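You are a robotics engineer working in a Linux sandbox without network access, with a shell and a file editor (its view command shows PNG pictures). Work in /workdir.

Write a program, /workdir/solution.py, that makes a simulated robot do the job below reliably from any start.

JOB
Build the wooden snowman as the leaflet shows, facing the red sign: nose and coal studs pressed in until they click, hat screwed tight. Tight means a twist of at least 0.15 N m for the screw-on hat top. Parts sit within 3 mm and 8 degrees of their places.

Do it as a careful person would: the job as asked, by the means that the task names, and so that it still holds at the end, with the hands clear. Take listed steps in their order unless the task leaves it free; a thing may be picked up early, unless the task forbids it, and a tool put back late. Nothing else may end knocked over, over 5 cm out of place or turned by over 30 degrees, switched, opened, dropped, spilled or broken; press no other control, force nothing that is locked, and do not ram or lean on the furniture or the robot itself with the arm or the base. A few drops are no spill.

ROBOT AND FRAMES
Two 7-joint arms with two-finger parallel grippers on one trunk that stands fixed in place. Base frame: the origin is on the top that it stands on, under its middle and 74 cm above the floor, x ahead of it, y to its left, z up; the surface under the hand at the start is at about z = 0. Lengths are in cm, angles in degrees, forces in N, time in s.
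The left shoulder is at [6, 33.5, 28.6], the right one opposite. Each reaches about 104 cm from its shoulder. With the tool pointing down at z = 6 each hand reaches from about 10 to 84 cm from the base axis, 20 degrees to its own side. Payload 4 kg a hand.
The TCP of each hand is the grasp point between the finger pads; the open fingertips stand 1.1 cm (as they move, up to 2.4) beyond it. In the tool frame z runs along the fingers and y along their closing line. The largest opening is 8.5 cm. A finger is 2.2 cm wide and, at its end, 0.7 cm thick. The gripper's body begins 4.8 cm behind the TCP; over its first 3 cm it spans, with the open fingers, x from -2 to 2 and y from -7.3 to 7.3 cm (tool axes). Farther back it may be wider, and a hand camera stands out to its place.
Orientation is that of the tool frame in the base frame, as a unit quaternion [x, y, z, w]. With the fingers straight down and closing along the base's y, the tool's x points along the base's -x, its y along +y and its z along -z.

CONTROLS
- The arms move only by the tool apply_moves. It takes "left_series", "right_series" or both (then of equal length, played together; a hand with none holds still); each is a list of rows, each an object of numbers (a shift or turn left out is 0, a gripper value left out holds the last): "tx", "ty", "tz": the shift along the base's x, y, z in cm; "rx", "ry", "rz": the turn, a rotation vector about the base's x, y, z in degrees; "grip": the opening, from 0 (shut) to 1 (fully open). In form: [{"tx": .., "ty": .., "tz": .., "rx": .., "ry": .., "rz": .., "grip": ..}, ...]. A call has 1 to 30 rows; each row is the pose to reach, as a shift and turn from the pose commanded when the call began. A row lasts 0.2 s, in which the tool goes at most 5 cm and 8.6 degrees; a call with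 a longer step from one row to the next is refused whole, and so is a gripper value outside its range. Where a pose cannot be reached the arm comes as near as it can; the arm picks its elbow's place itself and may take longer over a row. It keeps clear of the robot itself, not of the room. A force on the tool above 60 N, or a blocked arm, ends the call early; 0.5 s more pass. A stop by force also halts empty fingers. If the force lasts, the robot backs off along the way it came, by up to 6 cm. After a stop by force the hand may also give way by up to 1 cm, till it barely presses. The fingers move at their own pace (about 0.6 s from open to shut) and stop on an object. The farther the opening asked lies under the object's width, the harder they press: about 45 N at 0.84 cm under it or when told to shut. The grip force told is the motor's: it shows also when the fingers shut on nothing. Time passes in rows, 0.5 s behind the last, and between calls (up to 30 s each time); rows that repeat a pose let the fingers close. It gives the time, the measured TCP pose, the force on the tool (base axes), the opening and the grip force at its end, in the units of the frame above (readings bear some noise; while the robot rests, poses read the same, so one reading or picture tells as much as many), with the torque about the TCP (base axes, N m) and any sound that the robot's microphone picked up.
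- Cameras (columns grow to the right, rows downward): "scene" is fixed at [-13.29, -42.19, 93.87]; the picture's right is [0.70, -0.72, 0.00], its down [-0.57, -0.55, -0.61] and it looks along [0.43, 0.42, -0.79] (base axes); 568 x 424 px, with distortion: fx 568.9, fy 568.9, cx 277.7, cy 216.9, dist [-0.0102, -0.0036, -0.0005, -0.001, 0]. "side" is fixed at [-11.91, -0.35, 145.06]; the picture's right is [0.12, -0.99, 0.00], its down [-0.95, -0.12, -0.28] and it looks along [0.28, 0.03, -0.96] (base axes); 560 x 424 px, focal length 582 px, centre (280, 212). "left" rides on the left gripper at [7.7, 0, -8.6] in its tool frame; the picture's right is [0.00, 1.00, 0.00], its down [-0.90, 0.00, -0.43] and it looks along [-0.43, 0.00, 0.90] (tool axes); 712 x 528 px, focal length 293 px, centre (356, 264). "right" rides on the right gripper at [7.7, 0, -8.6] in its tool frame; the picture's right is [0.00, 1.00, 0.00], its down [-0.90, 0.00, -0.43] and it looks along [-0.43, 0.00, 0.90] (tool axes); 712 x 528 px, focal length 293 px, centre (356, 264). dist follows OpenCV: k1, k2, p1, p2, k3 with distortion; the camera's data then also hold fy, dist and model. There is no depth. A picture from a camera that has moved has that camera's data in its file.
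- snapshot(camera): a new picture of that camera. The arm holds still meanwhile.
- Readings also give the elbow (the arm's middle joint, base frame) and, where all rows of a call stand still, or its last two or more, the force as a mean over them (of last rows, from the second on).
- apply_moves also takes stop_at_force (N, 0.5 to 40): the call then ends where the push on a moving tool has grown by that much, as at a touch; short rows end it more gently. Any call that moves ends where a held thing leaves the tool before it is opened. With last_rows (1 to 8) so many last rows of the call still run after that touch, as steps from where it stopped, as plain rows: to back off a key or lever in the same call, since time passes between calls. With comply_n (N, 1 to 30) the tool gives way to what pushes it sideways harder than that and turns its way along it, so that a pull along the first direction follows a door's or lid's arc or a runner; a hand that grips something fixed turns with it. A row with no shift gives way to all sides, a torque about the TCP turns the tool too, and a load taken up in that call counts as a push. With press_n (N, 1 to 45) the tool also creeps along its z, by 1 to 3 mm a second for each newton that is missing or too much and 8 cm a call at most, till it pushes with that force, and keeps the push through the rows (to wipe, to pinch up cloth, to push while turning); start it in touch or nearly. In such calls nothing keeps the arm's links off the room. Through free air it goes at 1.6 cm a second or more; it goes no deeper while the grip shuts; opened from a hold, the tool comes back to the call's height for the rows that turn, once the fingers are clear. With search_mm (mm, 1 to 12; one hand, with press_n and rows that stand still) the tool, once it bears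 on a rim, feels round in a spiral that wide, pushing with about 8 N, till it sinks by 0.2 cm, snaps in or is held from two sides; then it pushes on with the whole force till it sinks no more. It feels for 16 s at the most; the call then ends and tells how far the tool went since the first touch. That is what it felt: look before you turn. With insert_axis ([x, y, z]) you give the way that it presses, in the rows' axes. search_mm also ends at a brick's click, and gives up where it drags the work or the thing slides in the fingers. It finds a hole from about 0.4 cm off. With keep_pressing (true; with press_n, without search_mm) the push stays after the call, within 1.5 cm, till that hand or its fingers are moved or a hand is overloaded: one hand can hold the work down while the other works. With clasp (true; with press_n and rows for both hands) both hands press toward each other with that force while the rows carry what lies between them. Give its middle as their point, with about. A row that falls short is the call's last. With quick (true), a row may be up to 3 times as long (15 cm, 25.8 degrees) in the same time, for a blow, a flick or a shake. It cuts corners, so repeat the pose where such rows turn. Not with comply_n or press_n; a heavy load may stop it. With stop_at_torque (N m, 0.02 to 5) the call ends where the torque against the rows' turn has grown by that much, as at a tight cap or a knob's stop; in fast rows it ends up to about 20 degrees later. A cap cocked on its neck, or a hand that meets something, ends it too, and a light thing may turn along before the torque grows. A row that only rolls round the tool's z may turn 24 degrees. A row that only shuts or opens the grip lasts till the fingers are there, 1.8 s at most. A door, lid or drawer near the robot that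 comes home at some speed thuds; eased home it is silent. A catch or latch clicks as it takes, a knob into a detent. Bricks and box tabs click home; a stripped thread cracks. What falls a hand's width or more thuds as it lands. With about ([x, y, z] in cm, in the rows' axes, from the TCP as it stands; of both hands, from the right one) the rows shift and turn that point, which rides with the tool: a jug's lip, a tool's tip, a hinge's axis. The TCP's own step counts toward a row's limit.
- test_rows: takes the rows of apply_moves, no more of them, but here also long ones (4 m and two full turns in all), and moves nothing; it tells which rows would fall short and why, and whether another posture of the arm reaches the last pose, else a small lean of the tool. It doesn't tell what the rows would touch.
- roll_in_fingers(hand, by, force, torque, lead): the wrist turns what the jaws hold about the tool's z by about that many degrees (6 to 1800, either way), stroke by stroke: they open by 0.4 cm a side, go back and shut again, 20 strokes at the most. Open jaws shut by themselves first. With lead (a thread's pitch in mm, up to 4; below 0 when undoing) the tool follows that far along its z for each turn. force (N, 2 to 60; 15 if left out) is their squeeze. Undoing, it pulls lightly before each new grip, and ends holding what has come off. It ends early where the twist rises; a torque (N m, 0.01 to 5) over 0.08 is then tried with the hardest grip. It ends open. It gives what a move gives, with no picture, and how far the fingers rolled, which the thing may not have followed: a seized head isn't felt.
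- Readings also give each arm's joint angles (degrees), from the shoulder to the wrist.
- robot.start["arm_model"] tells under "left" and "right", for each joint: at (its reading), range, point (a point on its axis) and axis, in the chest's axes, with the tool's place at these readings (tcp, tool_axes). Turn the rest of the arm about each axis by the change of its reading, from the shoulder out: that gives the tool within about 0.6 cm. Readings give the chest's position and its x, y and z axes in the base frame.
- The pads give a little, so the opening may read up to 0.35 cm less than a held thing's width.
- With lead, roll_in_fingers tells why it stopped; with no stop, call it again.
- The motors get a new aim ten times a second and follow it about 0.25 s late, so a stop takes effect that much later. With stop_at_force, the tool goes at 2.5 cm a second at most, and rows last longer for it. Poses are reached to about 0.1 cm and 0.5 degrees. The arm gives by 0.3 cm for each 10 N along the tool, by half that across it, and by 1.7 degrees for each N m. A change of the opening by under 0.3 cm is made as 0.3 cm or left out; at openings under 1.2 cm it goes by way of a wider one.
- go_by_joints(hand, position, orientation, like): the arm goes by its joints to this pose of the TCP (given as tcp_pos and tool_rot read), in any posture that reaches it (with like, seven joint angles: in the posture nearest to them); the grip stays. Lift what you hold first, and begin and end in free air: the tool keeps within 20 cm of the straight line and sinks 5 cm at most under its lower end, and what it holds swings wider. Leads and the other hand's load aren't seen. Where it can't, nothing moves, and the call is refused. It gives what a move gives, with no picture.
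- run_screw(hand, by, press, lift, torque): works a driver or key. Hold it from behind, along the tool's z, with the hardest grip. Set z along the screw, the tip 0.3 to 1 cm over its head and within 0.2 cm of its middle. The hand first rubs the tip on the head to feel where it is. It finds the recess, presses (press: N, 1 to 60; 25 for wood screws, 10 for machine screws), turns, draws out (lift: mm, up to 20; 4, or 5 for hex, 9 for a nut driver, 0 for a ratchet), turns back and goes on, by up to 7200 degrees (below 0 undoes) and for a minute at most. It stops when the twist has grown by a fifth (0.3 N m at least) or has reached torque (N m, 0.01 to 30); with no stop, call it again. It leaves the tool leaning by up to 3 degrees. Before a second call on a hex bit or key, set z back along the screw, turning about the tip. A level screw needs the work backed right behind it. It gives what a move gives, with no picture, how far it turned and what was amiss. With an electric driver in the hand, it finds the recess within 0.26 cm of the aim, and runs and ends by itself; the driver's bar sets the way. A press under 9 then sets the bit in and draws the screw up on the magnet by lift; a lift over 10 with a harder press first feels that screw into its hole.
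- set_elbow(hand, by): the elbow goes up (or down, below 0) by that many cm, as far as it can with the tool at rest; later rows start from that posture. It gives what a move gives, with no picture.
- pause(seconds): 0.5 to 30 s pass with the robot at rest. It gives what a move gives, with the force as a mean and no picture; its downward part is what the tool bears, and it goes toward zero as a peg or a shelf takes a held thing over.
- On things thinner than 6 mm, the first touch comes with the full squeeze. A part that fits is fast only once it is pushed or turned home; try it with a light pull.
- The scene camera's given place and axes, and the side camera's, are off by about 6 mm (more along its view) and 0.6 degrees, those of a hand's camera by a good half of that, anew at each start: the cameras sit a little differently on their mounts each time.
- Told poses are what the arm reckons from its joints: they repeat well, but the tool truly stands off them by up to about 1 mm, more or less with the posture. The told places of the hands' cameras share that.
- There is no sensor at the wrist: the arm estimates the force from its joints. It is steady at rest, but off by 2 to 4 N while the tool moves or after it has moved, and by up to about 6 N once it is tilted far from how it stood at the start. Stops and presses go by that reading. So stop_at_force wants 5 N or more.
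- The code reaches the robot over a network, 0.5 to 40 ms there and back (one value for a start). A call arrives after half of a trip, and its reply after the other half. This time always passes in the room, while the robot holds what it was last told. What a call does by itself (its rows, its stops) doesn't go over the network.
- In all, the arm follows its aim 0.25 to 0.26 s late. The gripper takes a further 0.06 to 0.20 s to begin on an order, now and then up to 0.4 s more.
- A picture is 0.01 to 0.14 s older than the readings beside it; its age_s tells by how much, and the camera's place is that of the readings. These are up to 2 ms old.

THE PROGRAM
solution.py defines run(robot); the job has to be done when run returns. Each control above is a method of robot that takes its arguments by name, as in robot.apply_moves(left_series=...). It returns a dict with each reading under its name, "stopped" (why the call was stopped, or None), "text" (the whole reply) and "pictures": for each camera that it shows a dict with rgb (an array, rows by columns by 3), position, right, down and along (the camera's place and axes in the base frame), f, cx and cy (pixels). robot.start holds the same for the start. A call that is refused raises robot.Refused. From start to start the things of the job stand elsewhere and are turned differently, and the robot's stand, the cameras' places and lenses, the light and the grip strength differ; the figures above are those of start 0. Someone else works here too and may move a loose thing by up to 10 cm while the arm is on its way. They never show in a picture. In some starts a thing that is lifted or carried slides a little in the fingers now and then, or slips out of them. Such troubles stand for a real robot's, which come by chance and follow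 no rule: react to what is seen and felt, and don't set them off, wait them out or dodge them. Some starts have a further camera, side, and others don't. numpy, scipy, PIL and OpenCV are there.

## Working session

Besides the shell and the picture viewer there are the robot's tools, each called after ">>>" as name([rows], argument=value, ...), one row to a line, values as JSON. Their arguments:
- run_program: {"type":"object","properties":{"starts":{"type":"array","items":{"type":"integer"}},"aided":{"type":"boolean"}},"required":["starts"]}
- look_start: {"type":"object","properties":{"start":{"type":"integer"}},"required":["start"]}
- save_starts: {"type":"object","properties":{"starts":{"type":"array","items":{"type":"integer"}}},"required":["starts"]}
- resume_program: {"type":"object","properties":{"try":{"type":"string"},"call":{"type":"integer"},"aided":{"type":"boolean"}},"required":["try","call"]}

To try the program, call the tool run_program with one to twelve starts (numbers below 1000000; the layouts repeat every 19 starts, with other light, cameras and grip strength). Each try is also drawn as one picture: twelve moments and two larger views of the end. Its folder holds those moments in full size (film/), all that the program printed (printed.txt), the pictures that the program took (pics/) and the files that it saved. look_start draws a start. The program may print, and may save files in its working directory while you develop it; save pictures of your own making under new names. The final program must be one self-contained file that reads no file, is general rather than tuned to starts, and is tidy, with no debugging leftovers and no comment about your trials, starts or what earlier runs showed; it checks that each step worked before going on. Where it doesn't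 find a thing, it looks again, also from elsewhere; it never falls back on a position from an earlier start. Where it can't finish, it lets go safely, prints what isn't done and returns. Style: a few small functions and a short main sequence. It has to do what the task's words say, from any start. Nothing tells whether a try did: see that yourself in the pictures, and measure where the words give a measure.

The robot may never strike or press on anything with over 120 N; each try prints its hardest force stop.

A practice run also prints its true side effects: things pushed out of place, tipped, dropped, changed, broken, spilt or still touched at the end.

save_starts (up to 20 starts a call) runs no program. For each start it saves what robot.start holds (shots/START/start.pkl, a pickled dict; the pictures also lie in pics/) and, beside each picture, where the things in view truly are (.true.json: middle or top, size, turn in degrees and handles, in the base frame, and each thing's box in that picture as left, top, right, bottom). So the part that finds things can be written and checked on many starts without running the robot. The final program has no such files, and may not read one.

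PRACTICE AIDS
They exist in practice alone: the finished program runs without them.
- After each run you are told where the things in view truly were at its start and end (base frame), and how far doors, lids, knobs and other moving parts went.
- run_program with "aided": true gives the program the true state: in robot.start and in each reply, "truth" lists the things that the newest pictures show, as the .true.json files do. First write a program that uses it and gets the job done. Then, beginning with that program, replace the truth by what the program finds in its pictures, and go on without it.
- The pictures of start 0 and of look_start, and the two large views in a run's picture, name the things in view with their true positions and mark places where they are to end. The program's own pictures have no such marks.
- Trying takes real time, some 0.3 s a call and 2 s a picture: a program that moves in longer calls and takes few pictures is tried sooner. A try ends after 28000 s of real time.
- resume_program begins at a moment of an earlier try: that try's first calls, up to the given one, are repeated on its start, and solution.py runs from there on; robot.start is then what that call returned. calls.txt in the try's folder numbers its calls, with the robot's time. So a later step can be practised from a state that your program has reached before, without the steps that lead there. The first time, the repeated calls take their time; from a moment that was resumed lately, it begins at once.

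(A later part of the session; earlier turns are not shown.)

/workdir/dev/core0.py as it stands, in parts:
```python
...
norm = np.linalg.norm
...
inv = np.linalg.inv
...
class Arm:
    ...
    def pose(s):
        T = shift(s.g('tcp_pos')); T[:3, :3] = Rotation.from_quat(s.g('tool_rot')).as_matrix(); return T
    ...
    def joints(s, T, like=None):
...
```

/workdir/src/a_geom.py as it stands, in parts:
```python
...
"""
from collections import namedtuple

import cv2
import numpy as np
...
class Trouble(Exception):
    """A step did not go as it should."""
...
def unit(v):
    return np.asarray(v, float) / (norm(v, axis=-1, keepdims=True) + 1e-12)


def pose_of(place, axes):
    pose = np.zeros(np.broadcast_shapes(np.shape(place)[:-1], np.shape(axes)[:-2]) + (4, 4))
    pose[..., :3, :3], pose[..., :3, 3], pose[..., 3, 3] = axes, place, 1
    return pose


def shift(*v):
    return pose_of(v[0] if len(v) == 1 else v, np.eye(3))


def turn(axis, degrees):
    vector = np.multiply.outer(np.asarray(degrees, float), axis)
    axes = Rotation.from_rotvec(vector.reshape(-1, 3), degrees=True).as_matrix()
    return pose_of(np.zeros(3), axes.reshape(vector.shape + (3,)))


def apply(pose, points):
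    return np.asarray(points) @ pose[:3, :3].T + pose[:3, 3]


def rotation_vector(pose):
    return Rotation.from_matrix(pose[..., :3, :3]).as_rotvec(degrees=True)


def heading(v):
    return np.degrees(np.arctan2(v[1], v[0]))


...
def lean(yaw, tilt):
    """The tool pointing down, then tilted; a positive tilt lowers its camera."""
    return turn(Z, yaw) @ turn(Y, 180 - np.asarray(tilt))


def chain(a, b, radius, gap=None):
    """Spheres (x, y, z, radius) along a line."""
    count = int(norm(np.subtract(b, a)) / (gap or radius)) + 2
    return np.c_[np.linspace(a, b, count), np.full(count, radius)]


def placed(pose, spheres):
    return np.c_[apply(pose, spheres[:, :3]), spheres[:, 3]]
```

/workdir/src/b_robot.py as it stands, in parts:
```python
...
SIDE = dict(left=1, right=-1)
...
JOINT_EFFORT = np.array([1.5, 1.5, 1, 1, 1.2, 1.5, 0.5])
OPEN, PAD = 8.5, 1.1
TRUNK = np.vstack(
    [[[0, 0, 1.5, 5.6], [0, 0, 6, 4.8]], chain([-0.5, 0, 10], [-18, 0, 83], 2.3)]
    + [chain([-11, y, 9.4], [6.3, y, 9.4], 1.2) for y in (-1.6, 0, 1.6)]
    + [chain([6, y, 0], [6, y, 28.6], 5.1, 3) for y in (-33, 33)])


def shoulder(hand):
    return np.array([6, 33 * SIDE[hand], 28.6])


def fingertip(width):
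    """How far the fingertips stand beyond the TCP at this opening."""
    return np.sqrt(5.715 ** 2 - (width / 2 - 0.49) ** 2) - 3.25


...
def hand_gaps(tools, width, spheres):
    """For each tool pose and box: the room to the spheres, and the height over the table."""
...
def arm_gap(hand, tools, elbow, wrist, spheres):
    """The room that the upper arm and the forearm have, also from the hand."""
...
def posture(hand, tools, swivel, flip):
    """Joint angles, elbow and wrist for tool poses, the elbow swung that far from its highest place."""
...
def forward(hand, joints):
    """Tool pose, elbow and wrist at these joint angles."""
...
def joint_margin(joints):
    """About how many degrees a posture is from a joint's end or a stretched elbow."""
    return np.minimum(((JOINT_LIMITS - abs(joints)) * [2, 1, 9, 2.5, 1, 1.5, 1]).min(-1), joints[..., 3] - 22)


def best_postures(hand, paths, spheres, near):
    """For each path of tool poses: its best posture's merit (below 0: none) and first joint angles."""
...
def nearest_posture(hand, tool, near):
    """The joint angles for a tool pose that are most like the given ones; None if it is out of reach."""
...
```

View /workdir/dev/m.png

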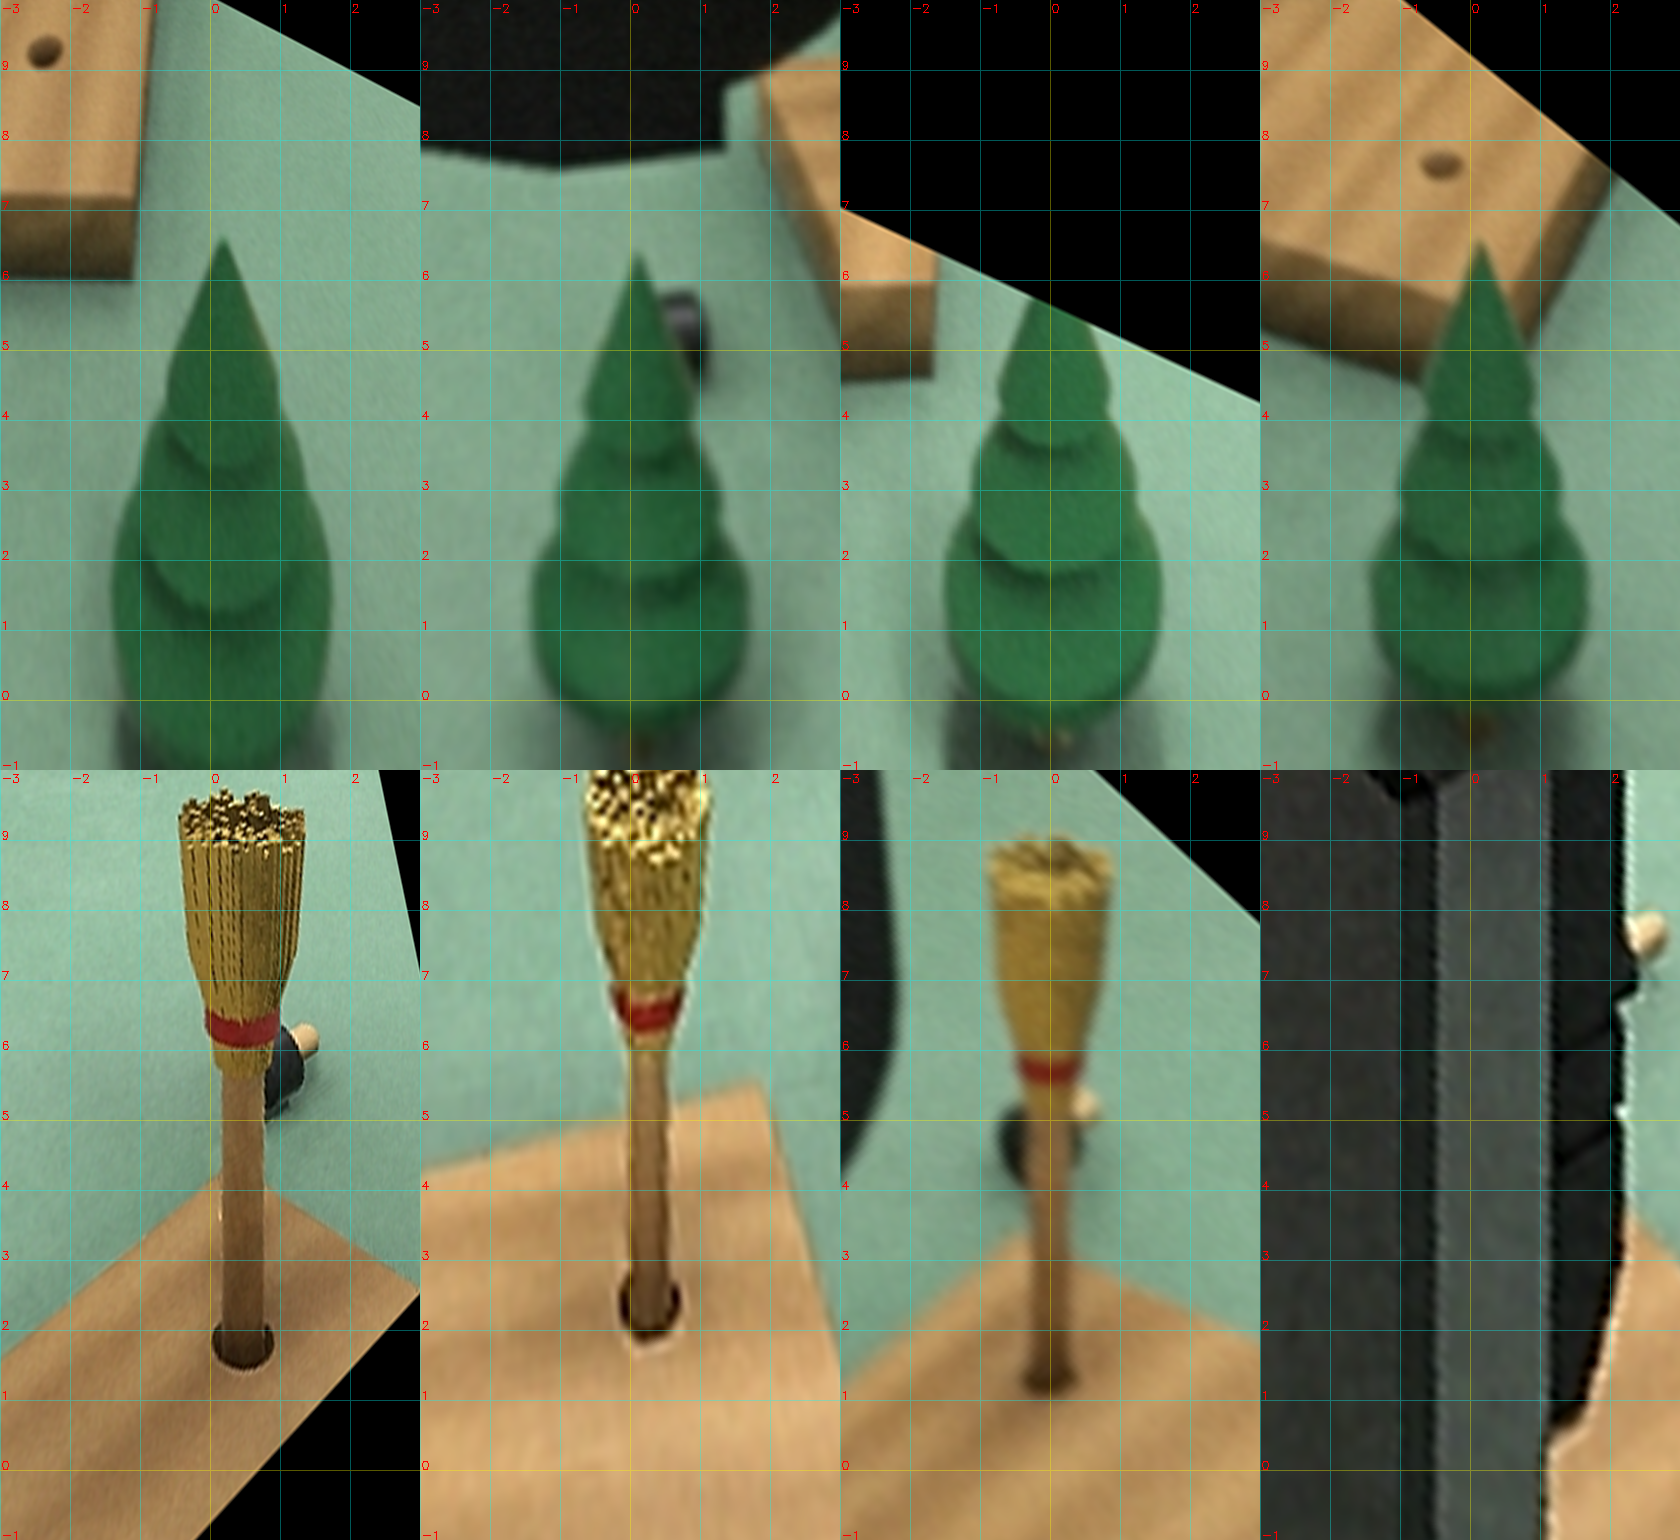

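```bash
cd /workdir/dev; cat exp3.py | cut -c1-260; echo ------; cat exp4.py | cut -c1-260; echo -----; cat exp5.py | cut -c1-260; grep -h "hat\|TEXT" ../runs/009_start10[26]/log.txt | head -5; grep -h "go \|joints" ../runs/009_start102/log.txt | sed -n 1,40p | cut -c1-200
```

```text
def run(robot):
    c=Cell(robot,true_poses(robot.start['truth'])); t0=time.time()
    S=c.poses['stand']
    for name,tilts,h,w,depth in (('big',(0,),2.7,5.7,1.4),('middle',(0,),2.25,4.9,1.4),('scarf',(0,),.45,3.7,.35),('head',(0,),1.85,4.1,1.3),('brim',(0,),.8,2.5,.33),('hat',(0,),1.6,2.8,1.2),('stud1',(90,),1.5,1.4,.55),('nose',(90,),1.6,1.3,.5),('tree',(0,),2.
        if name not in c.poses: continue
        best=(0,)
        for arm in c.arms.values():
            G=[grasp(a,t,h,w,depth) for a in range(0,360,15) for t in tilts]
            s,Q=c.rate(arm,[c.poses[name]@g for g in G],[min(8.5,w+1.8),w],skip=[name]); i=np.argmax(s)
            if s[i]>best[0]: best=(s[i],arm,G[i],Q[i])
        if best[0]<=0: log('EV',name,'nopick'); continue
        _,arm,G,q=best; T=c.poses[name]@G
        c.travel(arm,T,q); arm.go(shift(0,0,6)@T,w=min(8.5,w+1.8)); arm.go(T,step=2,hold=1); arm.go(w=0)
        W=arm.g('gripper_width'); F=arm.g('gripper_force')
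        arm.by([0,0,3],step=1); ev=''
        for k,U in enumerate((raised(T,28),shift(S[0,3]*.5+12-T[0,3],S[1,3]-T[1,3],0)@raised(T,28),raised(T,28),shift(0,0,3)@T)):
            if arm.g('gripper_width')<.2: ev='lost before %d'%k; break
            arm.go(U)
            if arm.g('gripper_width')<.2: ev='lost in %d'%k; break
        if not ev:
            P=true_poses(robot.snapshot(camera=arm.hand)['truth'])
            if name in P:
                D=inv(T)@inv(shift(0,0,3))@P[name]@G
                ev='held d %s rot %s'%(D[:3,3].round(1),Rotation.from_matrix(D[:3,:3]).as_rotvec(degrees=True).round())
            arm.go(T,step=.5,stop_at_force=8); arm.go(w=w+1.8); arm.go(raised(arm.T))
        else:
            robot.pause(seconds=3); arm.go(raised(arm.T)); r=robot.snapshot(camera='side'); P=true_poses(r['truth']); c.poses.update(P)
            ev+=' '+str([(t['centre'],t['yaw'],t['tilt'],t['foot_top_z']) for t in r['truth'] if NAMES.get(t['name'])==kind(name)])+' from '+str(arm.T[:2,3])
        log('EV',name,arm.hand,W,F,ev)
    log('EV time',time.time()-t0)
------
def run(robot):
    c=Cell(robot,true_poses(robot.start['truth'])); t0=time.time()
    c.poses.setdefault('board',shift(34.7,-12.5,0)@turn(Z,-91)); c.poses.setdefault('leaflet',shift(57.6,14.5,0)@turn(Z,-94))
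    z=1.8
    for name,tilts,h,w,depth,H in (('big',(42,-57),2.7,5.7,1.4,5.4),('middle',(45,-57),2.25,4.9,1.4,4.5),('scarf',(0,),.45,3.7,.3,.9),('head',(0,),1.85,4.1,1.3,3.7),('brim',(0,),.8,2.5,.3,1.1),('hat',(0,),1.6,2.8,1,2.4)):
        S=c.poses['stand']
        seat=S@shift(0,0,z+(.3 if name=='scarf' else 0))
        arm,G,q=pick(c,name,tilts,h,w,depth,seat,Z*0,tied=name in('big','middle','head'),hands=('right',) if name=='hat' else ('left','right'))
        c.travel(arm,seat@G,q)
        arm.go(S@shift(0,0,19.3)@G,hold=1); arm.snap()
        if name=='hat': break
        arm.go(S@shift(0,0,18.8)@G)
        arm.go(press_n=8,search_mm=4,insert_axis=[0,0,-1],hold=1)
        T=arm.pose(); arm.go(shift(0,0,(seat@G)[2,3]-T[2,3]-.1)@T,step=1,stop_at_force=8)
        arm.go(w=w+1.2); arm.go(raised(arm.T))
        P=see(c,name,'stand'); c.poses[name]=P[name]; c.poses['stand']=P['stand']
        z+=H
    log(time.time()-t0,arm.r['t'])
-----
def run(robot):
    c=Cell(robot,{}); arm=c.arms['right']; o=c.arms['left']
    c.poses=see(c,'stand','big','middle','head','stud'); c.poses.pop('hat',0)
    hold(c,o,'big',4.5,5.7)
    o.go(press_n=20,insert_axis=[0,0,-1],keep_pressing=True,hold=3); tail(o.r)
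    S=see(c,'stand','big','hat')['stand']
    arm.by([S[0,3]-25.5,S[1,3]-15.2,0]); arm.by([0,0,-2.2],step=.2,stop_at_force=6); tail(arm.r)
    see(c,'hat','stand')
    for i in range(4):
        CALLS[0]+=1
        arm.r=robot.roll_in_fingers(hand=arm.hand,by=900,force=15,torque=.22,lead=1.5); arm.report('roll'); arm.T=arm.pose(); tail(arm.r)
        see(c,'hat','stand','head','big','middle','brim'); arm.snap()
        if arm.r['fingers rolled']<880: break
EV hat left 2.84 22.7 held d [-0.  0.  0.] rot [-0. -0. -0.]
EV hat left 2.83 23.5 held d [ 0.1  0.1 -0.1] rot [-0. -0.  0.]
[1] go l [43.64 14.51 31.99] d [ 0.    0.04 -0.01] F [2.4 0.5 0. ] T [-0.1   0.44  0.04] w 8.52 0.1 [ -4  20 -43  85  14  80 140]  
[2] joints like [-82  -3   0  96   0  87  -8] l [ 9.98 62.   38.02] d [-0.02  0.    0.02] F [ 0.5 -0.4 -0.4] T [0.22 0.09 0.02] w 8.52 0.0 [-84  -3  -2  96   0  87  -7]  
[3] go r [ 48.27 -24.92  32.08] d [0.   0.02 0.08] F [-1.5  0.2  0.7] T [-0.01 -0.19 -0.14] w 8.52 0.0 [-31  31 -70  83  29  86 142]  
[4] joints like [ 73  39   0  49   0  93 142] r [23.   22.07 31.96] d [ 0.   -0.03 -0.04] F [-0.4 -2.1 -0.7] T [ 0.41  0.05 -0.07] w 8.52 0.1 [ 71  39  -3  49   2  93 141]  
[5] go r [23.03 22.16  9.36] d [0.03 0.06 0.11] F [-0.5 -1.4  2.1] T [0.18 0.06 0.03] w 7.51 0.3 [ 71  48  -3  74   2  58 140]  
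[6] go r [22.99 22.14  3.25] d [-0.01  0.04 -0.  ] F [-1.4 -1.3  1. ] T [ 0.27 -0.12  0.01] w 7.51 0.2 [ 71  53  -3  77   3  51 140]  
[7] go r [22.99 22.13  3.26] d [-0.01  0.03  0.01] F [-1.3 -1.8  1.4] T [ 0.32 -0.15  0.02] w 5.8 23.4 [ 71  53  -3  77   3  51 140]  
[8] go r [23.03 22.12  6.24] d [ 0.03  0.02 -0.01] F [-1.1 -1.1 -1.3] T [ 0.18  0.03 -0.03] w 5.8 22.7 [ 71  50  -3  76   2  54 140]  
[9] go r [22.99 22.04 28.04] d [-0.01 -0.06  0.04] F [-0.4  0.4  1.4] T [-0.01 -0.06 -0.04] w 5.8 22.7 [ 71  39  -4  56   3  86 141]  
[10] go r [21.3   2.14 28.  ] d [ 0.   -0.06  0.  ] F [-1.3 -0.6 -0.2] T [ 0.03 -0.03 -0.05] w 5.8 22.7 [ 62  12  -6  98   1  70 147]  
[11] go r [22.94 22.15 27.98] d [-0.06  0.05 -0.02] F [-0.1 -0.3 -0.6] T [ 0.07 -0.06  0.03] w 5.8 23.0 [ 71  39  -3  56   2  86 141]  
[12] go r [23.04 22.15  6.28] d [0.04 0.05 0.03] F [-2.1 -0.3  1.4] T [-0.09 -0.13  0.03] w 5.8 22.6 [ 71  50  -4  76   3  54 140]  
[13] go r [22.97 22.1   3.27] d [-0.03  0.    0.02] F [0.2 0.4 1.3] T [-0.06  0.06  0.02] w 5.8 22.4 [ 71  53  -3  77   3  50 140]  
[14] go r [22.97 22.1   3.27] d [-0.03  0.    0.02] F [0.2 0.2 1.4] T [-0.03  0.07  0.02] w 7.57 0.0 [ 71  53  -3  77   3  50 140]  
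[15] go r [23.01 22.08 32.09] d [ 0.01 -0.02  0.09] F [-1.1 -0.4 -0.2] T [-0.02  0.   -0.12] w 7.57 0.0 [ 71  39  -5  49   3  93 141]  
[16] joints like [-82  -3   0  96   0  87  -8] r [  9.99 -62.    37.97] d [-0.01  0.   -0.03] F [-1.2 -0.9  1.1] T [ 0.16 -0.13  0.11] w 7.57 0.0 [-82  -3   0  96   0  87  -7]  
[17] joints like [ 8  6  0 97  0 76 -9] l [40.9  28.02 32.  ] d [-0.   -0.08  0.  ] F [-0.1  0.7  0.7] T [-0.04  0.18  0.12] w 8.52 0.1 [ 7  6 -1 97  0 76 -9]  
[18] go l [40.93 28.09  8.97] d [ 0.03 -0.01  0.  ] F [0.4 0.  1.7] T [-0.04  0.14  0.2 ] w 6.72 0.0 [  7  26  -1 122   0  32 -10]  
[19] go l [40.91 28.1   2.94] d [ 0.01 -0.   -0.03] F [ 0.3 -0.1 -0.2] T [0.   0.05 0.15] w 6.72 0.0 [  8  35   0 124   1  21 -10]  
[20] go l [40.91 28.1   2.96] d [ 0.01 -0.   -0.01] F [ 0.3 -0.1  0. ] T [0.01 0.06 0.15] w 4.91 22.5 [  8  34   0 124   1  21 -10]  
[21] go l [40.88 28.1   6.  ] d [-0.02 -0.    0.03] F [ 0.7 -0.9 -0.8] T [0.09 0.12 0.05] w 4.91 22.4 [  8  30   0 123   1  26 -10]  
[22] go l [40.9  28.09 28.06] d [-0.   -0.01  0.06] F [ 0.3 -1.4 -1. ] T [0.16 0.01 0.11] w 4.91 22.5 [  7   8  -1 103   0  69  -9]  
[23] go l [21.25  2.18 27.92] d [-0.05 -0.02 -0.08] F [-0.3 -0.7 -2. ] T [0.21 0.   0.08] w 4.91 22.2 [ 41   8 -26 104   4  69 -69]  
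[24] go l [40.95 28.18 27.91] d [ 0.05  0.08 -0.09] F [ 1.2  0.8 -1.4] T [-0.06  0.16  0.14] w 4.91 22.4 [  6   8  -1 103   0  69  -8]  
[25] go l [40.9  28.09  5.91] d [-0.   -0.01 -0.06] F [-1.8 -0.4  0.5] T [ 0.06 -0.24  0.04] w 4.91 23.0 [  7  30  -1 123   1  27  -9]  
[26] go l [40.91 28.12  2.98] d [0.01 0.02 0.01] F [-0.2 -1.   2. ] T [ 0.13 -0.06  0.16] w 4.91 23.0 [  7  35  -1 124   1  21 -10]  
[27] go l [40.89 28.12  2.98] d [-0.01  0.02  0.01] F [-0.2 -0.5  0.6] T [ 0.08 -0.02  0.14] w 6.68 0.0 [  7  35  -1 124   1  21 -10]  
[28] go l [40.87 28.13 31.98] d [-0.03  0.03 -0.02] F [ 0.2 -0.1 -1.6] T [0.05 0.11 0.12] w 6.68 0.0 [ 6  6 -1 98  0 76 -9]  
[29] joints like [ 35  14   0  88   0  78 -50] l [39.52  9.54 31.98] d [ 0.02 -0.06 -0.02] F [-0.1 -1.1 -0.1] T [0.18 0.23 0.  ] w 6.68 0.1 [ 34  14  -2  88   1  78 -50]  
[30] go l [39.47  9.6   8.38] d [-0.03 -0.   -0.02] F [-0.2  0.5  0.8] T [0.05 0.07 0.29] w 5.47 0.0 [ 34  32  -1 111   1  37 -51]  
[31] go l [39.49  9.55  2.37] d [-0.01 -0.05 -0.03] F [0.4 0.3 0.8] T [-0.06  0.08  0.1 ] w 5.47 0.1 [ 34  39  -1 114   1  27 -52]  
[32] go l [39.49  9.54  2.38] d [-0.01 -0.06 -0.02] F [0.5 0.3 0.9] T [-0.07  0.1   0.1 ] w 3.81 22.6 [ 34  39  -1 114   1  27 -52]  
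[33] go l [39.46  9.59  5.38] d [-0.04 -0.01 -0.02] F [1.8 0.  0.2] T [ 0.06  0.26 -0.1 ] w 3.81 23.1 [ 34  35  -1 113   1  32 -51]  
[34] go l [39.44  9.62 27.98] d [-0.06  0.02 -0.02] F [ 0.8 -0.4 -2. ] T [0.07 0.23 0.05] w 3.81 23.3 [ 34  15  -1  94   0  71 -51]  
[35] go l [21.24  2.22 28.  ] d [-0.06  0.02  0.  ] F [ 0.2 -0.7  0.3] T [0.17 0.05 0.1 ] w 3.81 23.1 [ 53   7 -12 104   2  69 -80]  
[36] go l [39.46  9.59 27.98] d [-0.04 -0.01 -0.02] F [-0.2 -1.1 -0.7] T [0.12 0.01 0.01] w 3.81 22.6 [ 33  15  -2  94   0  71 -50]  
[37] go l [39.5   9.61  5.44] d [-0.    0.01  0.04] F [ 0.1 -0.1 -0.6] T [-0.06  0.09  0.09] w 3.81 23.0 [ 34  35  -1 113   1  32 -51]  
[38] go l [39.52  9.54  2.45] d [ 0.02 -0.06  0.05] F [ 0.9 -0.1 -0.7] T [-0.02  0.2   0.15] w 3.81 23.1 [ 34  39  -1 114   1  27 -51]  
[39] go l [39.51  9.54  2.45] d [ 0.01 -0.06  0.05] F [ 0.9  0.  -0.7] T [-0.04  0.21  0.15] w 5.56 0.0 [ 34  39  -1 114   1  27 -51]  
[40] go l [39.46  9.63 32.01] d [-0.04  0.03  0.01] F [ 1.  -0.1 -0.2] T [-0.02  0.25  0.02] w 5.56 0.1 [ 34  14  -2  88   0  78 -50]  
```

```bash
cd /workdir/src; cat > c_kit.py <<'E'
# ---------------------------------------------------------------- the kit

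DISC, ROD, PLATE = 7.0, 18.6, 1.8
BALLS = dict(big=(2.85, 5.4), middle=(2.45, 4.5), head=(2.05, 3.7))


def ball_profile(radius, height):
    z = radius * np.sin(np.linspace(-1, 1, 17) * np.arcsin(height / 2 / radius))
    return np.c_[z + height / 2, np.sqrt(radius ** 2 - z ** 2)].ravel()


def socket(ball, yaw=0, up=0):
    """A place on a ball's skin, its z pointing out."""
    radius, height = BALLS[ball]
    return shift(0, 0, height / 2) @ turn(Z, yaw) @ turn(Y, 90 - up) @ shift(0, 0, radius)


# The convex pieces of each part: a colour, then height and radius in turn.
PROFILES = dict(
    stand=[('wood', 0, DISC, 1.6, DISC, PLATE, 6.8), ('steel', PLATE, .4, ROD, .4)],
    scarf=[('red', 0, 1.45, .2, 1.7, .7, 1.7, .9, 1.45)],
    brim=[('black', 0, 2.05, .4, 2.05), ('red', .4, 1.2, 1.1, 1.2)],
    hat=[('black', 0, 1.4, 2.4, 1.4)],
    stud=[('wood', 0, .3, 1, .3), ('black', 1, .7, 1.8, .7, 2, .5)],
    nose=[('wood', 0, .3, 1.1, .3), ('orange', 1.1, .62, 1.9, .62, 3.6, .1)],
    tree=[('brown', 0, .3, 2, .3), ('fir', 2, 1.55, 3.4, .8), ('fir', 3.4, 1.15, 4.9, .5), ('fir', 4.9, .8, 7.1, .02)],
    twig=[('brown', 0, .3, 3.9, .3), ('white', 3.9, .58, 4.4, .58), ('fir', 4.4, .55, 4.7, .7, 5.6, .7, 6.1, .2)],
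    broom=[('wood', 0, .3, 5.3, .3), ('straw', 5.3, .35, 7, .72, 8.8, .87)],
    **{name: [('white', *ball_profile(*size))] for name, size in BALLS.items()})

# Where a part can be gripped, and at what tilts of the tool from its axis, the better ones first.
Hold = namedtuple('Hold', 'height width depth tilts')
STEEP = (0, -20, 20, -35, 35, -50, 50, -65, 65)
FLAT = (-80, 80, -100, 100, -120, 120, -140, 140)
HOLDS = dict(
    stand=[Hold(16.5, .8, 1, STEEP[:5])],
    big=[Hold(2.7, 5.7, 1.3, (42, -57, 50, -65, 35, 60, 0) + FLAT)],
    middle=[Hold(2.25, 4.9, 1.3, (42, -57, 50, -65, 35, -48, 60, 0) + FLAT)],
    head=[Hold(1.85, 4.1, 1.2, STEEP + FLAT)],
    scarf=[Hold(.45, 3.75, .35, STEEP + FLAT + (180,))],
    brim=[Hold(.8, 2.55, .3, (0,)), Hold(.2, 4.5, .5, STEEP + FLAT)],
    hat=[Hold(1.6, 2.8, 1, (0,)), Hold(1.2, 2.8, .8, STEEP[1:] + FLAT)],
    stud=[Hold(2.15, 1.4, .6, (-90, 90)), Hold(1.5, 1.4, .5, (-60, 60, -35, 35, -120, 120, -140, 140))],
    nose=[Hold(2.25, 1.25, .5, (-104, 104)), Hold(1.5, 1.25, .5, (-80, 80, -130, 130, -60, 60))],
    tree=[Hold(2.2, 3.1, .8, STEEP + FLAT[:4])],
    twig=[Hold(5.2, 1.4, .7, STEEP + FLAT[:4])],
    broom=[Hold(7.8, 1.65, .9, STEEP + FLAT[:4])])

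# How far from upright the parts rest on the table, the better way first.
RESTS = dict(stand=(0,), big=(0, 90), middle=(0, 90), head=(0, 90), scarf=(0,), brim=(0, 50), hat=(0, 90),
             stud=(90,), nose=(104,), tree=(0, 108), twig=(85,), broom=(86,))

# The leaflet's steps in their order: what each part goes on, where, and how far it slides to get there.
Seat = namedtuple('Seat', 'base pose depth')
SEATS = {name: Seat('stand', shift(0, 0, z), ROD - z)
         for name, z in dict(big=PLATE, middle=7.2, scarf=11.7, head=12.6, brim=16.3, hat=17.4).items()}
SEATS.update(
    stud1=Seat('big', socket('big') @ shift(0, 0, -.95), .95),
    stud2=Seat('middle', socket('middle') @ shift(0, 0, -.95), .95),
    nose=Seat('head', socket('head') @ shift(0, 0, -1.05), 1.05),
    broom=Seat('stand', shift(1.5, 5, .4), 1.4),
    tree=Seat('stand', shift(-.6, -5, .4), 1.4),
    twig1=Seat('middle', socket('middle', 90, 35) @ shift(0, 0, -1.4), 1.4),
    twig2=Seat('middle', socket('middle', -90, 35) @ shift(0, 0, -1.4), 1.4))
PUSH_FITS = ('stud1', 'stud2', 'nose')


def kind(name):
    return name.rstrip('12')


def ring(radius, z, count):
    around = np.linspace(0, 2 * np.pi, count, endpoint=False)
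    return np.c_[radius * np.cos(around), radius * np.sin(around), np.full(count, z)]


def filling(profile):
    """Spheres that about fill a turned piece."""
    heights, radii = np.reshape(profile, (-1, 2)).T
    size = min(radii.max(), np.ptp(heights) / 2, .9)
    spheres = []
    for z in np.linspace(heights[0] + size, heights[-1] - size, int(np.ptp(heights) / size - .5)):
        radius = np.interp(z, heights, radii)
        spheres.append([0, 0, z, min(radius, 1.1 * size)])
        for r in np.arange(radius - size, .1, -1.4 * size):
            spheres += [[*point, 1.1 * size] for point in ring(r, z, int(5 * r / size) + 4)]
    return np.array(spheres)


def slab(pose, length, width, radius):
    reach = length / 2 - radius, width / 2 - radius
    rows = np.linspace(-reach[1], reach[1], int(width / radius / 1.5) + 1)
    return placed(pose, np.vstack([chain([-reach[0], y, 0], [reach[0], y, 0], 1.1 * radius, 1.5 * radius) for y in rows]))


LEAFLET = turn(X, 63) @ shift(0, 14.85, 0)
BODIES = {name: np.vstack([filling(piece[1:]) for piece in pieces]) for name, pieces in PROFILES.items()}
BODIES.update({name: np.array([[0, 0, height / 2, radius]]) for name, (radius, height) in BALLS.items()})
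BODIES.update(board=slab(shift(0, 0, .9), 21.2, 10.6, .9),
              leaflet=np.vstack([slab(LEAFLET @ shift(0, 0, -1.2), 43.5, 31, 1.5), chain([-16, 13, 5], [16, 13, 5], 6)]))


def lowest(name, pose):
    """The height of a part's lowest point."""
    heights, radii = np.concatenate([piece[1:] for piece in PROFILES[kind(name)]]).reshape(-1, 2).T
    return pose[2, 3] + (heights * pose[2, 2] - radii * norm(pose[:2, 2])).min()

E
cat > d_arm.py <<'E'
# ---------------------------------------------------------------- one arm

class Arm:
    """Moves one arm from the pose that it reads, and raises Trouble where a move goes wrong."""

    def __init__(self, robot, hand):
        self.robot, self.hand = robot, hand
        self.held_width = None
        self.read(robot.start)

    def read(self, reply):
        def get(reading):
            return np.array(reply[f'{self.hand}_{reading}'])
        self.reply = reply
        self.pose = pose_of(get('tcp_pos'), Rotation.from_quat(get('tool_rot')).as_matrix())
        self.joints, self.width = get('joint angles'), float(get('gripper_width'))
        if self.held_width is not None and self.width < 0.6 * self.held_width:
            self.held_width = None
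            raise Trouble('the part slipped out of the fingers')

    def rows(self, rows, **options):
        self.read(self.robot.apply_moves(**{f'{self.hand}_series': rows}, **options))

    def move(self, pose, speed=15, touch=None):
        """Goes straight to a pose, in cm a second. With touch (N) it tells whether it got there untouched."""
        change = np.r_[pose[:3, 3] - self.pose[:3, 3], rotation_vector(pose @ inv(self.pose))]
        count = min(int(max(norm(change[:3]) / (0.2 * speed), norm(change[3:]) / 6)) + 1, 29)
        keys = 'tx', 'ty', 'tz', 'rx', 'ry', 'rz'
        rows = [dict(zip(keys, (change * min(i / count, 1)).tolist())) for i in range(1, count + 2)]
        self.rows(rows, **({'stop_at_force': touch} if touch else {}))
        if touch and self.reply['stopped']:
            return False
        self.check(pose)
        return True

    def step(self, way, **options):
        return self.move(shift(way) @ self.pose, **options)

    def hop(self, pose, joints):
        """Goes to a pose by the joints, to keep the posture that was planned."""
        quaternion = Rotation.from_matrix(pose[:3, :3]).as_quat()
        try:
            self.read(self.robot.go_by_joints(hand=self.hand, position=pose[:3, 3].tolist(),
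                                              orientation=quaternion.tolist(), like=joints.tolist()))
            self.check(pose)
        except self.robot.Refused:
            self.move(pose)

    def check(self, pose):
        if self.reply['stopped']:
            raise Trouble(f'the {self.hand} arm was stopped: {self.reply["stopped"]}')
        if norm(self.pose[:3, 3] - pose[:3, 3]) > 1.2 or norm(rotation_vector(pose @ inv(self.pose))) > 5:
            raise Trouble(f'the {self.hand} arm fell short')

    def fingers(self, width):
        self.held_width = None
        self.rows([{'grip': float(np.clip(width / OPEN, 0, 1))}] * 2)

    def press(self, way, force, **options):
        self.rows([{}] * 3, press_n=force, insert_axis=unit(way).tolist(), **options)

E
cd /workdir; grep -h "stopped\|force\|left the" runs/0*/log.txt | grep -o "[a-z][a-z ,;:'.-]\{25,\}.*" | cut -c1-200 | sed 's/[0-9.]\+/#/g' | sort | uniq -c | sort -rn | head -20; grep -h "roll" -A1 runs/01[1-5]*/log.txt | cut -c1-420 | head -30
```

```text
      8 the force on the tool changed by as much as was asked; the commanded pose now lies on the row's line, as far along as the tool got {'stopped in row # (right hand)': "the force on the tool changed by a
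      5 the force on the tool changed by as much as was asked; the commanded pose now lies on the row's line, as far along as the tool got {'stopped in row # (left hand)': "the force on the tool changed by as
      1 the torque grew by the amount asked; the commanded pose is now the measured one {'stopped in row # (right hand)': 'the torque grew by the amount asked; the commanded pose is now the measured one'}
      1 the held thing left the tool; the commanded pose is now the measured one {'stopped in row # (right hand)': 'the held thing left the tool; the commanded pose is now the measured one'}
      1 the held thing left the tool; the commanded pose is now the measured one {'heard': 'thud', 'stopped in row # (right hand)': 'the held thing left the tool; the commanded pose is now the measured one'}
      1 the held thing left the tool; the commanded pose is now the measured one {'heard': 'thud', 'stopped in row # (left hand)': 'the held thing left the tool; the commanded pose is now the measured one'}
      1 the held thing left the tool; the commanded pose is now the measured one {'heard': 'thud', 'stopped (left hand)': 'the held thing left the tool; the commanded pose is now the measured one'}
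      1 the force on the tool changed by as much as was asked; the commanded pose now lies on the row's line, as far along as the tool got {'stopped in row # (right hand)': "the force on the tool changed by 
      1 the commanded pose is now the measured one {'the right tool went since the first touch': [-#, #, -#], 'stops so far': #, 'stopped in row # (right hand)': 'the arm was blocked (hand on somethin
      1 stopped: the twist at the wrist rose to the torque asked for
      1 right joints allow a turn about the tool's z of: [#, -#] | the right tool went since the first touch: [-#, #, -#] | stops so far: # | stopped in row # (right hand): the arm was blocked (
      1 right joints allow a turn about the tool's z of: [#, -#] | the right tool went since the first touch: [#, #, #] | stopped in row # (right hand): it sank and bears again, or is held fro
      1 right joints allow a turn about the tool's z of: [#, -#] | the right forearm leant on something, up to # N | hardest press of base, trunk or arm so far: # N | stops so far: # | stopped in row 
      1 right joints allow a turn about the tool's z of: [#, -#] | stopped in row # (right hand): the force on the tool changed by as much as was asked; the commanded pose now lies on the row's line, 
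      1 right joints allow a turn about the tool's z of: [#, #] | the right tool went since the first touch: [#, #, -#] | heard: snap | stopped in row # (right hand): it sank and bears again, o
      1 it sank and bears again, or is held from two sides; the commanded pose is now the measured one {'the right tool went since the first touch': [#, -#, -#], 'stopped in row # (right hand)': 'it 
      1 it sank and bears again, or is held from two sides; the commanded pose is now the measured one {'the right tool went since the first touch': [#, #, -#], 'stopped in row # (right hand)': 'it s
      1 it sank and bears again, or is held from two sides; the commanded pose is now the measured one {'the right tool went since the first touch': [#, #, -#], 'heard': 'snap', 'stopped in row # (ri
      1 it sank and bears again, or is held from two sides; the commanded pose is now the measured one {'the right tool went since the first touch': [#, #, #], 'stopped in row # (right hand)': 'it sa
      1 it sank and bears again, or is held from two sides; the commanded pose is now the measured one {'the left tool went since the first touch': [#, #, -#], 'stopped in row # (left hand)': 'it sank
[12] roll r [24.96 15.09 21.14] d [-0.14 -0.2  -0.23] F [-0.1 -1.3  0. ] T [ 0.02  0.02 -0.07] w 4.2 0.0 [  84   34   27   80  -16   70 -173]  {'fingers rolled': 900.0, 'strokes': 6}
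    TEXT t: 304.2 | fingers rolled: 900.0 | strokes: 6
   truth snowman stand [25.0, 15.1, 9.3] yaw -5.0 tilt 0 [0.0, 18.6] 
--
[15] roll r [24.97 15.14 20.91] d [ 0.01  0.05 -0.23] F [-0.2 -1.1  0.2] T [ 0.07 -0.03 -0.09] w 4.2 0.1 [  83   34   25   81  -15   68 -174]  {'fingers rolled': 900.0, 'strokes': 6}
    TEXT t: 376.4 | fingers rolled: 900.0 | strokes: 6
   truth snowman stand [25.0, 15.1, 9.3] yaw -5.0 tilt 0 [0.0, 18.6] 
--
[18] roll r [24.94 15.03 20.8 ] d [-0.03 -0.11 -0.11] F [ 0.7 -1.4  1.5] T [0.06 0.19 0.02] w 4.2 0.0 [ 58  33 -17  81  10  66 -23] the twist at the wrist rose to the torque asked for {'fingers rolled': 541.0, 'strokes': 6}
    TEXT t: 438.0 | fingers rolled: 541.0 | strokes: 6 | stopped: the twist at the wrist rose to the torque asked for
   truth snowman stand [24.9, 15.0, 9.3] yaw -5.0 tilt 0 [0.0, 18.6] 
```

```bash
cd /workdir/src; cat > e_cell.py <<'E'
# ---------------------------------------------------------------- what is where

class Thing:
    """Something on the table (base None), in a hand or on another part."""

    def __init__(self, name, base, local):
        self.name, self.base, self.local = name, base, local

    @property
    def pose(self):
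        return self.local if self.base is None else self.base.pose @ self.local

    def body(self):
        return placed(self.pose, BODIES[kind(self.name)])

    def rides_on(self, other):
        return self.base is other or isinstance(self.base, Thing) and self.base.rides_on(other)


class Cell:
    """The arms, the things that have been found, and the parts that are fastened."""

    def __init__(self, robot):
        self.robot = robot
        self.arms = [Arm(robot, hand) for hand in SIDE]
        self.things = {}
        self.clutter = np.zeros((0, 4))
        self.fastened = set()
        self.chance = np.random.default_rng(0)
        self.eyes = Eyes(self)

    def other(self, arm):
        return self.arms[arm is self.arms[0]]

    def load(self, arm):
        return next((thing for thing in self.things.values() if thing.base is arm), None)

    def seat(self, name):
        return self.things[SEATS[name].base].pose @ SEATS[name].pose

    def obstacles(self, arm, skip=(), other_parked=False):
        other = self.other(arm)
        tool, elbow, wrist = forward(other.hand, parking(other)[1] if other_parked else other.joints)
        limbs = [chain(shoulder(other.hand), elbow, 6.5, 4), chain(elbow, wrist, 6, 4),
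                 chain(wrist, apply(tool, [0, 0, -12]), 6, 4), placed(tool, HAND_BODY)]
        things = [thing.body() for name, thing in self.things.items() if name not in skip and not thing.rides_on(arm)]
        return np.vstack([TRUNK, self.clutter] + limbs + things)

E
cat > g_plan.py <<'E'
# ---------------------------------------------------------------- planning moves

Way = namedtuple('Way', 'value arm index path joints')
ROLLS = turn(Z, np.arange(0, 360, 15))
HOVER, LIFT, SPARE = 8.0, 3.5, 1.4


def parking(arm):
    pose = shift(10, 62 * SIDE[arm.hand], 38) @ lean(-90 * SIDE[arm.hand], 0)
    return pose, posture(arm.hand, pose, 0, False)[0]


def is_parked(arm):
    return norm(arm.pose[:3, 3] - parking(arm)[0][:3, 3]) < 2


def approach(tools, way):
    """Straight paths that end at these tool poses and begin that far away."""
    shares = np.linspace(1, 0, min(int(norm(way, axis=-1).max() / 1.2), 8) + 2)
    return shift(shares[:, None] * np.reshape(way, (-1, 1, 3))) @ tools[:, None]


def rate(cell, arm, paths, widths, skip=()):
    """For each path of tool poses: how roomy and easy it is (up to 1; below 0: impossible), and its first posture."""
    spheres = cell.obstacles(arm, skip, other_parked=cell.load(cell.other(arm)) is None)
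    near = spheres[norm(spheres[:, :2] - paths[0, -1, :2, 3], axis=1) < 45]
    merit, joints = np.ones(len(paths)), np.zeros((len(paths), 7))
    for tools in paths.swapaxes(0, 1)[::-1]:
        for width in widths:
            able = merit > 0
            room, height = hand_gaps(tools[able], width, near)
            tips, rest = room[:, :4].min(1), np.minimum(room, height)[:, 4:].min(1)
            clear = (tips > 0.08) & (rest > 0.35) & (height.min(1) > 0.08)
            value = 0.4 * np.minimum(tips / 0.8, 1) + 0.6 * np.minimum(rest / 1.8, 1)
            merit[able] = np.minimum(merit[able], np.where(clear, value, -1))
    able = merit > 0
    if able.any():
        few = np.unique(np.linspace(0, paths.shape[1] - 1, 4).round().astype(int))
        ease, joints[able] = best_postures(arm.hand, paths[able][:, few], spheres, arm.joints)
        merit[able] = np.where(ease > 0, (merit[able] + ease) / 2, -1)
    return merit, joints


def pick_best(cell, arm, paths, merit, joints, costs):
    value = merit - costs - 0.06 * is_parked(arm) + cell.chance.normal(0, 0.015, len(merit))
    index = np.argmax(np.where(merit > 0, value, -np.inf))
    return [Way(value[index], arm, index, paths[index], joints[index])] if merit[index] > 0 else []


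def best_of(ways):
    return max(ways, key=lambda way: way.value, default=None)


def best_way(cell, paths, widths, skip=(), costs=0, arms=None):
    """The best arm and path among these; None if none is possible."""
    return best_of([way for arm in arms or cell.arms
                    for way in pick_best(cell, arm, paths, *rate(cell, arm, paths, widths, skip), costs)])


def grips(name, pose, hold, tilt):
    """Tool poses in a part's frame, all round its axis; the first comes from above, its fingertips off the ground."""
    yaw = heading(-pose[2, :2] * np.sign(tilt + 0.1))
    tool = pose @ shift(0, 0, hold.height) @ lean(yaw, tilt)
    spare, side, down = tool[2, 3] - lowest(name, pose) - 0.13, abs(tool[2, 0]), -tool[2, 2]
    if down < 0.3:
        return None
    edge = PAD if side < 0.05 else np.clip((spare - hold.depth * down) / side, min(spare / (side + down), PAD), PAD)
    depth = min(hold.depth, (spare - edge * side) / down)
    if min(edge, depth) < 0.18:
        return None
    return ROLLS @ inv(pose) @ tool @ shift(np.sign(tool[2, 0]) * (PAD - edge), 0, depth - fingertip(hold.width))


def plan_transfer(cell, name, goal, way, any_roll):
    """How to take a part so that it can be brought to a goal from that way off: the way to it, the grip, the hold."""
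    pose, best = cell.things[name].pose, None
    styles = [(hold, tilt) for hold in HOLDS[kind(name)] for tilt in hold.tilts]
    cost = 0
    for hold, tilt in styles:
        around = grips(name, pose, hold, tilt)
        if around is None or best and best[0].value > 0.9 - cost:
            continue
        level = abs((pose @ around)[:, 2, 1]) < 0.15
        tools, widths = pose @ around[level], (hold.width, min(hold.width + SPARE, OPEN))
        paths = np.concatenate([approach(tools, -HOVER * tools[:, :3, 2]), approach(tools, LIFT * Z)[:, ::-1]], 1)
        for arm in cell.arms if level.any() else ():
            merit, joints = rate(cell, arm, paths, widths, [name])
            if merit.max() > 0:
                ends = rate(cell, arm, approach(goal @ around, way), widths, [name])[0]
                merit = np.minimum(merit, ends.max() if any_roll else ends[level])
            for found in pick_best(cell, arm, paths, merit, joints, cost):
                if best is None or found.value > best[0].value:
                    best = found, around[level][found.index], hold
        cost += 0.04 * (best is not None)
    return best


def clearance(cell, arm, postures):
    """The room that the arm, the hand and its load have in each posture."""
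    tools, elbow, wrist = forward(arm.hand, postures)
    spheres, load = cell.obstacles(arm), cell.load(arm)
    room = np.minimum(*hand_gaps(tools, arm.width, spheres)).min(1)
    room = np.minimum(room, arm_gap(arm.hand, tools, elbow, wrist, spheres) + 1)
    if load:
        body = placed(load.local, BODIES[kind(load.name)])
        centres = body[:, :3] @ tools[:, :3, :3].swapaxes(1, 2) + tools[:, None, :3, 3]
        room = np.minimum(room, (centres[..., 2] - body[:, 3]).min(1))
        for i, part in enumerate(centres):
            near = spheres[norm(spheres[:, :3] - part[0], axis=1) - spheres[:, 3] < 20]
            gaps = norm(part[:, None] - near[:, :3], axis=-1) - near[:, 3] - body[:, 3:]
            room[i] = gaps.min(initial=room[i])
    return room, tools[:, :3, 3]


def between(corners, degrees):
    legs = [np.linspace(a, b, int((abs(b - a) * JOINT_EFFORT).max() / degrees) + 2)[1:]
            for a, b in zip(corners, corners[1:]) if abs(b - a).max() > 0.5]
    return np.vstack([corners[:1]] + legs)


def route(cell, arm, pose, joints):
    """Postures that lead to a pose clear of everything, by the lowest way that is found."""
    start = nearest_posture(arm.hand, arm.pose, arm.joints)
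    start = arm.joints if start is None else start
    for attempt in range(150):
        height = 5 * attempt + 3 if attempt < 8 else cell.chance.uniform(15, 45)
        corners = [start, joints]
        for end, near in ((arm.pose, start), (pose, joints)):
            back = 0 if attempt < 20 else cell.chance.uniform(0, 10)
            above = shift(0, 0, max(height - end[2, 3], 0)) @ end @ shift(0, 0, -back)
            corners.insert(-1, near if np.allclose(above, end) else nearest_posture(arm.hand, above, near))
        if any(corner is None for corner in corners):
            continue
        if attempt >= 8:
            corners.insert(2, (corners[1] + corners[2]) / 2 + cell.chance.normal(0, min(attempt, 35), 7))
        postures = between(corners, 3)
        room, places = clearance(cell, arm, postures)
        gone = np.r_[0, np.cumsum(norm(np.diff(places, axis=0), axis=1))]
        needed = np.minimum(room[0] + 0.12 * gone, room[-1] + 0.12 * (gone[-1] - gone)) - 0.15
        if (room > np.minimum(needed, 2)).all() and joint_margin(postures).min() > min(joint_margin(start), 1) - 1:
            return corners
    raise Trouble(f'no free way for the {arm.hand} arm')


def drive(cell, arm, pose, joints):
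    """Goes there in hops, short ones with a load."""
    for posture_now in between(route(cell, arm, pose, joints), 20 if cell.load(arm) else 55)[1:]:
        arm.hop(forward(arm.hand, posture_now)[0], posture_now)
    if norm(arm.pose[:3, 3] - pose[:3, 3]) > 0.5:
        arm.move(pose)


def park(cell, arm):
    if not is_parked(arm):
        drive(cell, arm, *parking(arm))


@contextmanager
def visit(cell, way, purpose):
    """Goes to the start of a way, and back there afterwards, whatever happens."""
    if way is None:
        raise Trouble(f'no way {purpose}')
    other = cell.other(way.arm)
    if cell.load(other) is None:
        park(cell, other)
    drive(cell, way.arm, way.path[0], way.joints)
    yield way.arm

E
python - <<'E'
import re
p='/workdir/src/a_geom.py'; s=open(p).read()
s=s.replace("from collections import namedtuple\n","from collections import namedtuple\nfrom contextlib import contextmanager\n"); open(p,'w').write(s)
p='/workdir/src/b_robot.py'; s=open(p).read()
s=s.replace("def shoulder(hand):","HAND_BODY = np.array([[0, 0, -1, 3.7], [0, 3.5, -6, 4], [0, -3.5, -6, 4], [6, 0, -12, 5]], float)\n\n\ndef shoulder(hand):").replace("(-33, 33)])\n\n\nHAND_BODY","(-33, 33)])\nHAND_BODY")
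open(p,'w').write(s)
E
```

```text
(no output)
```

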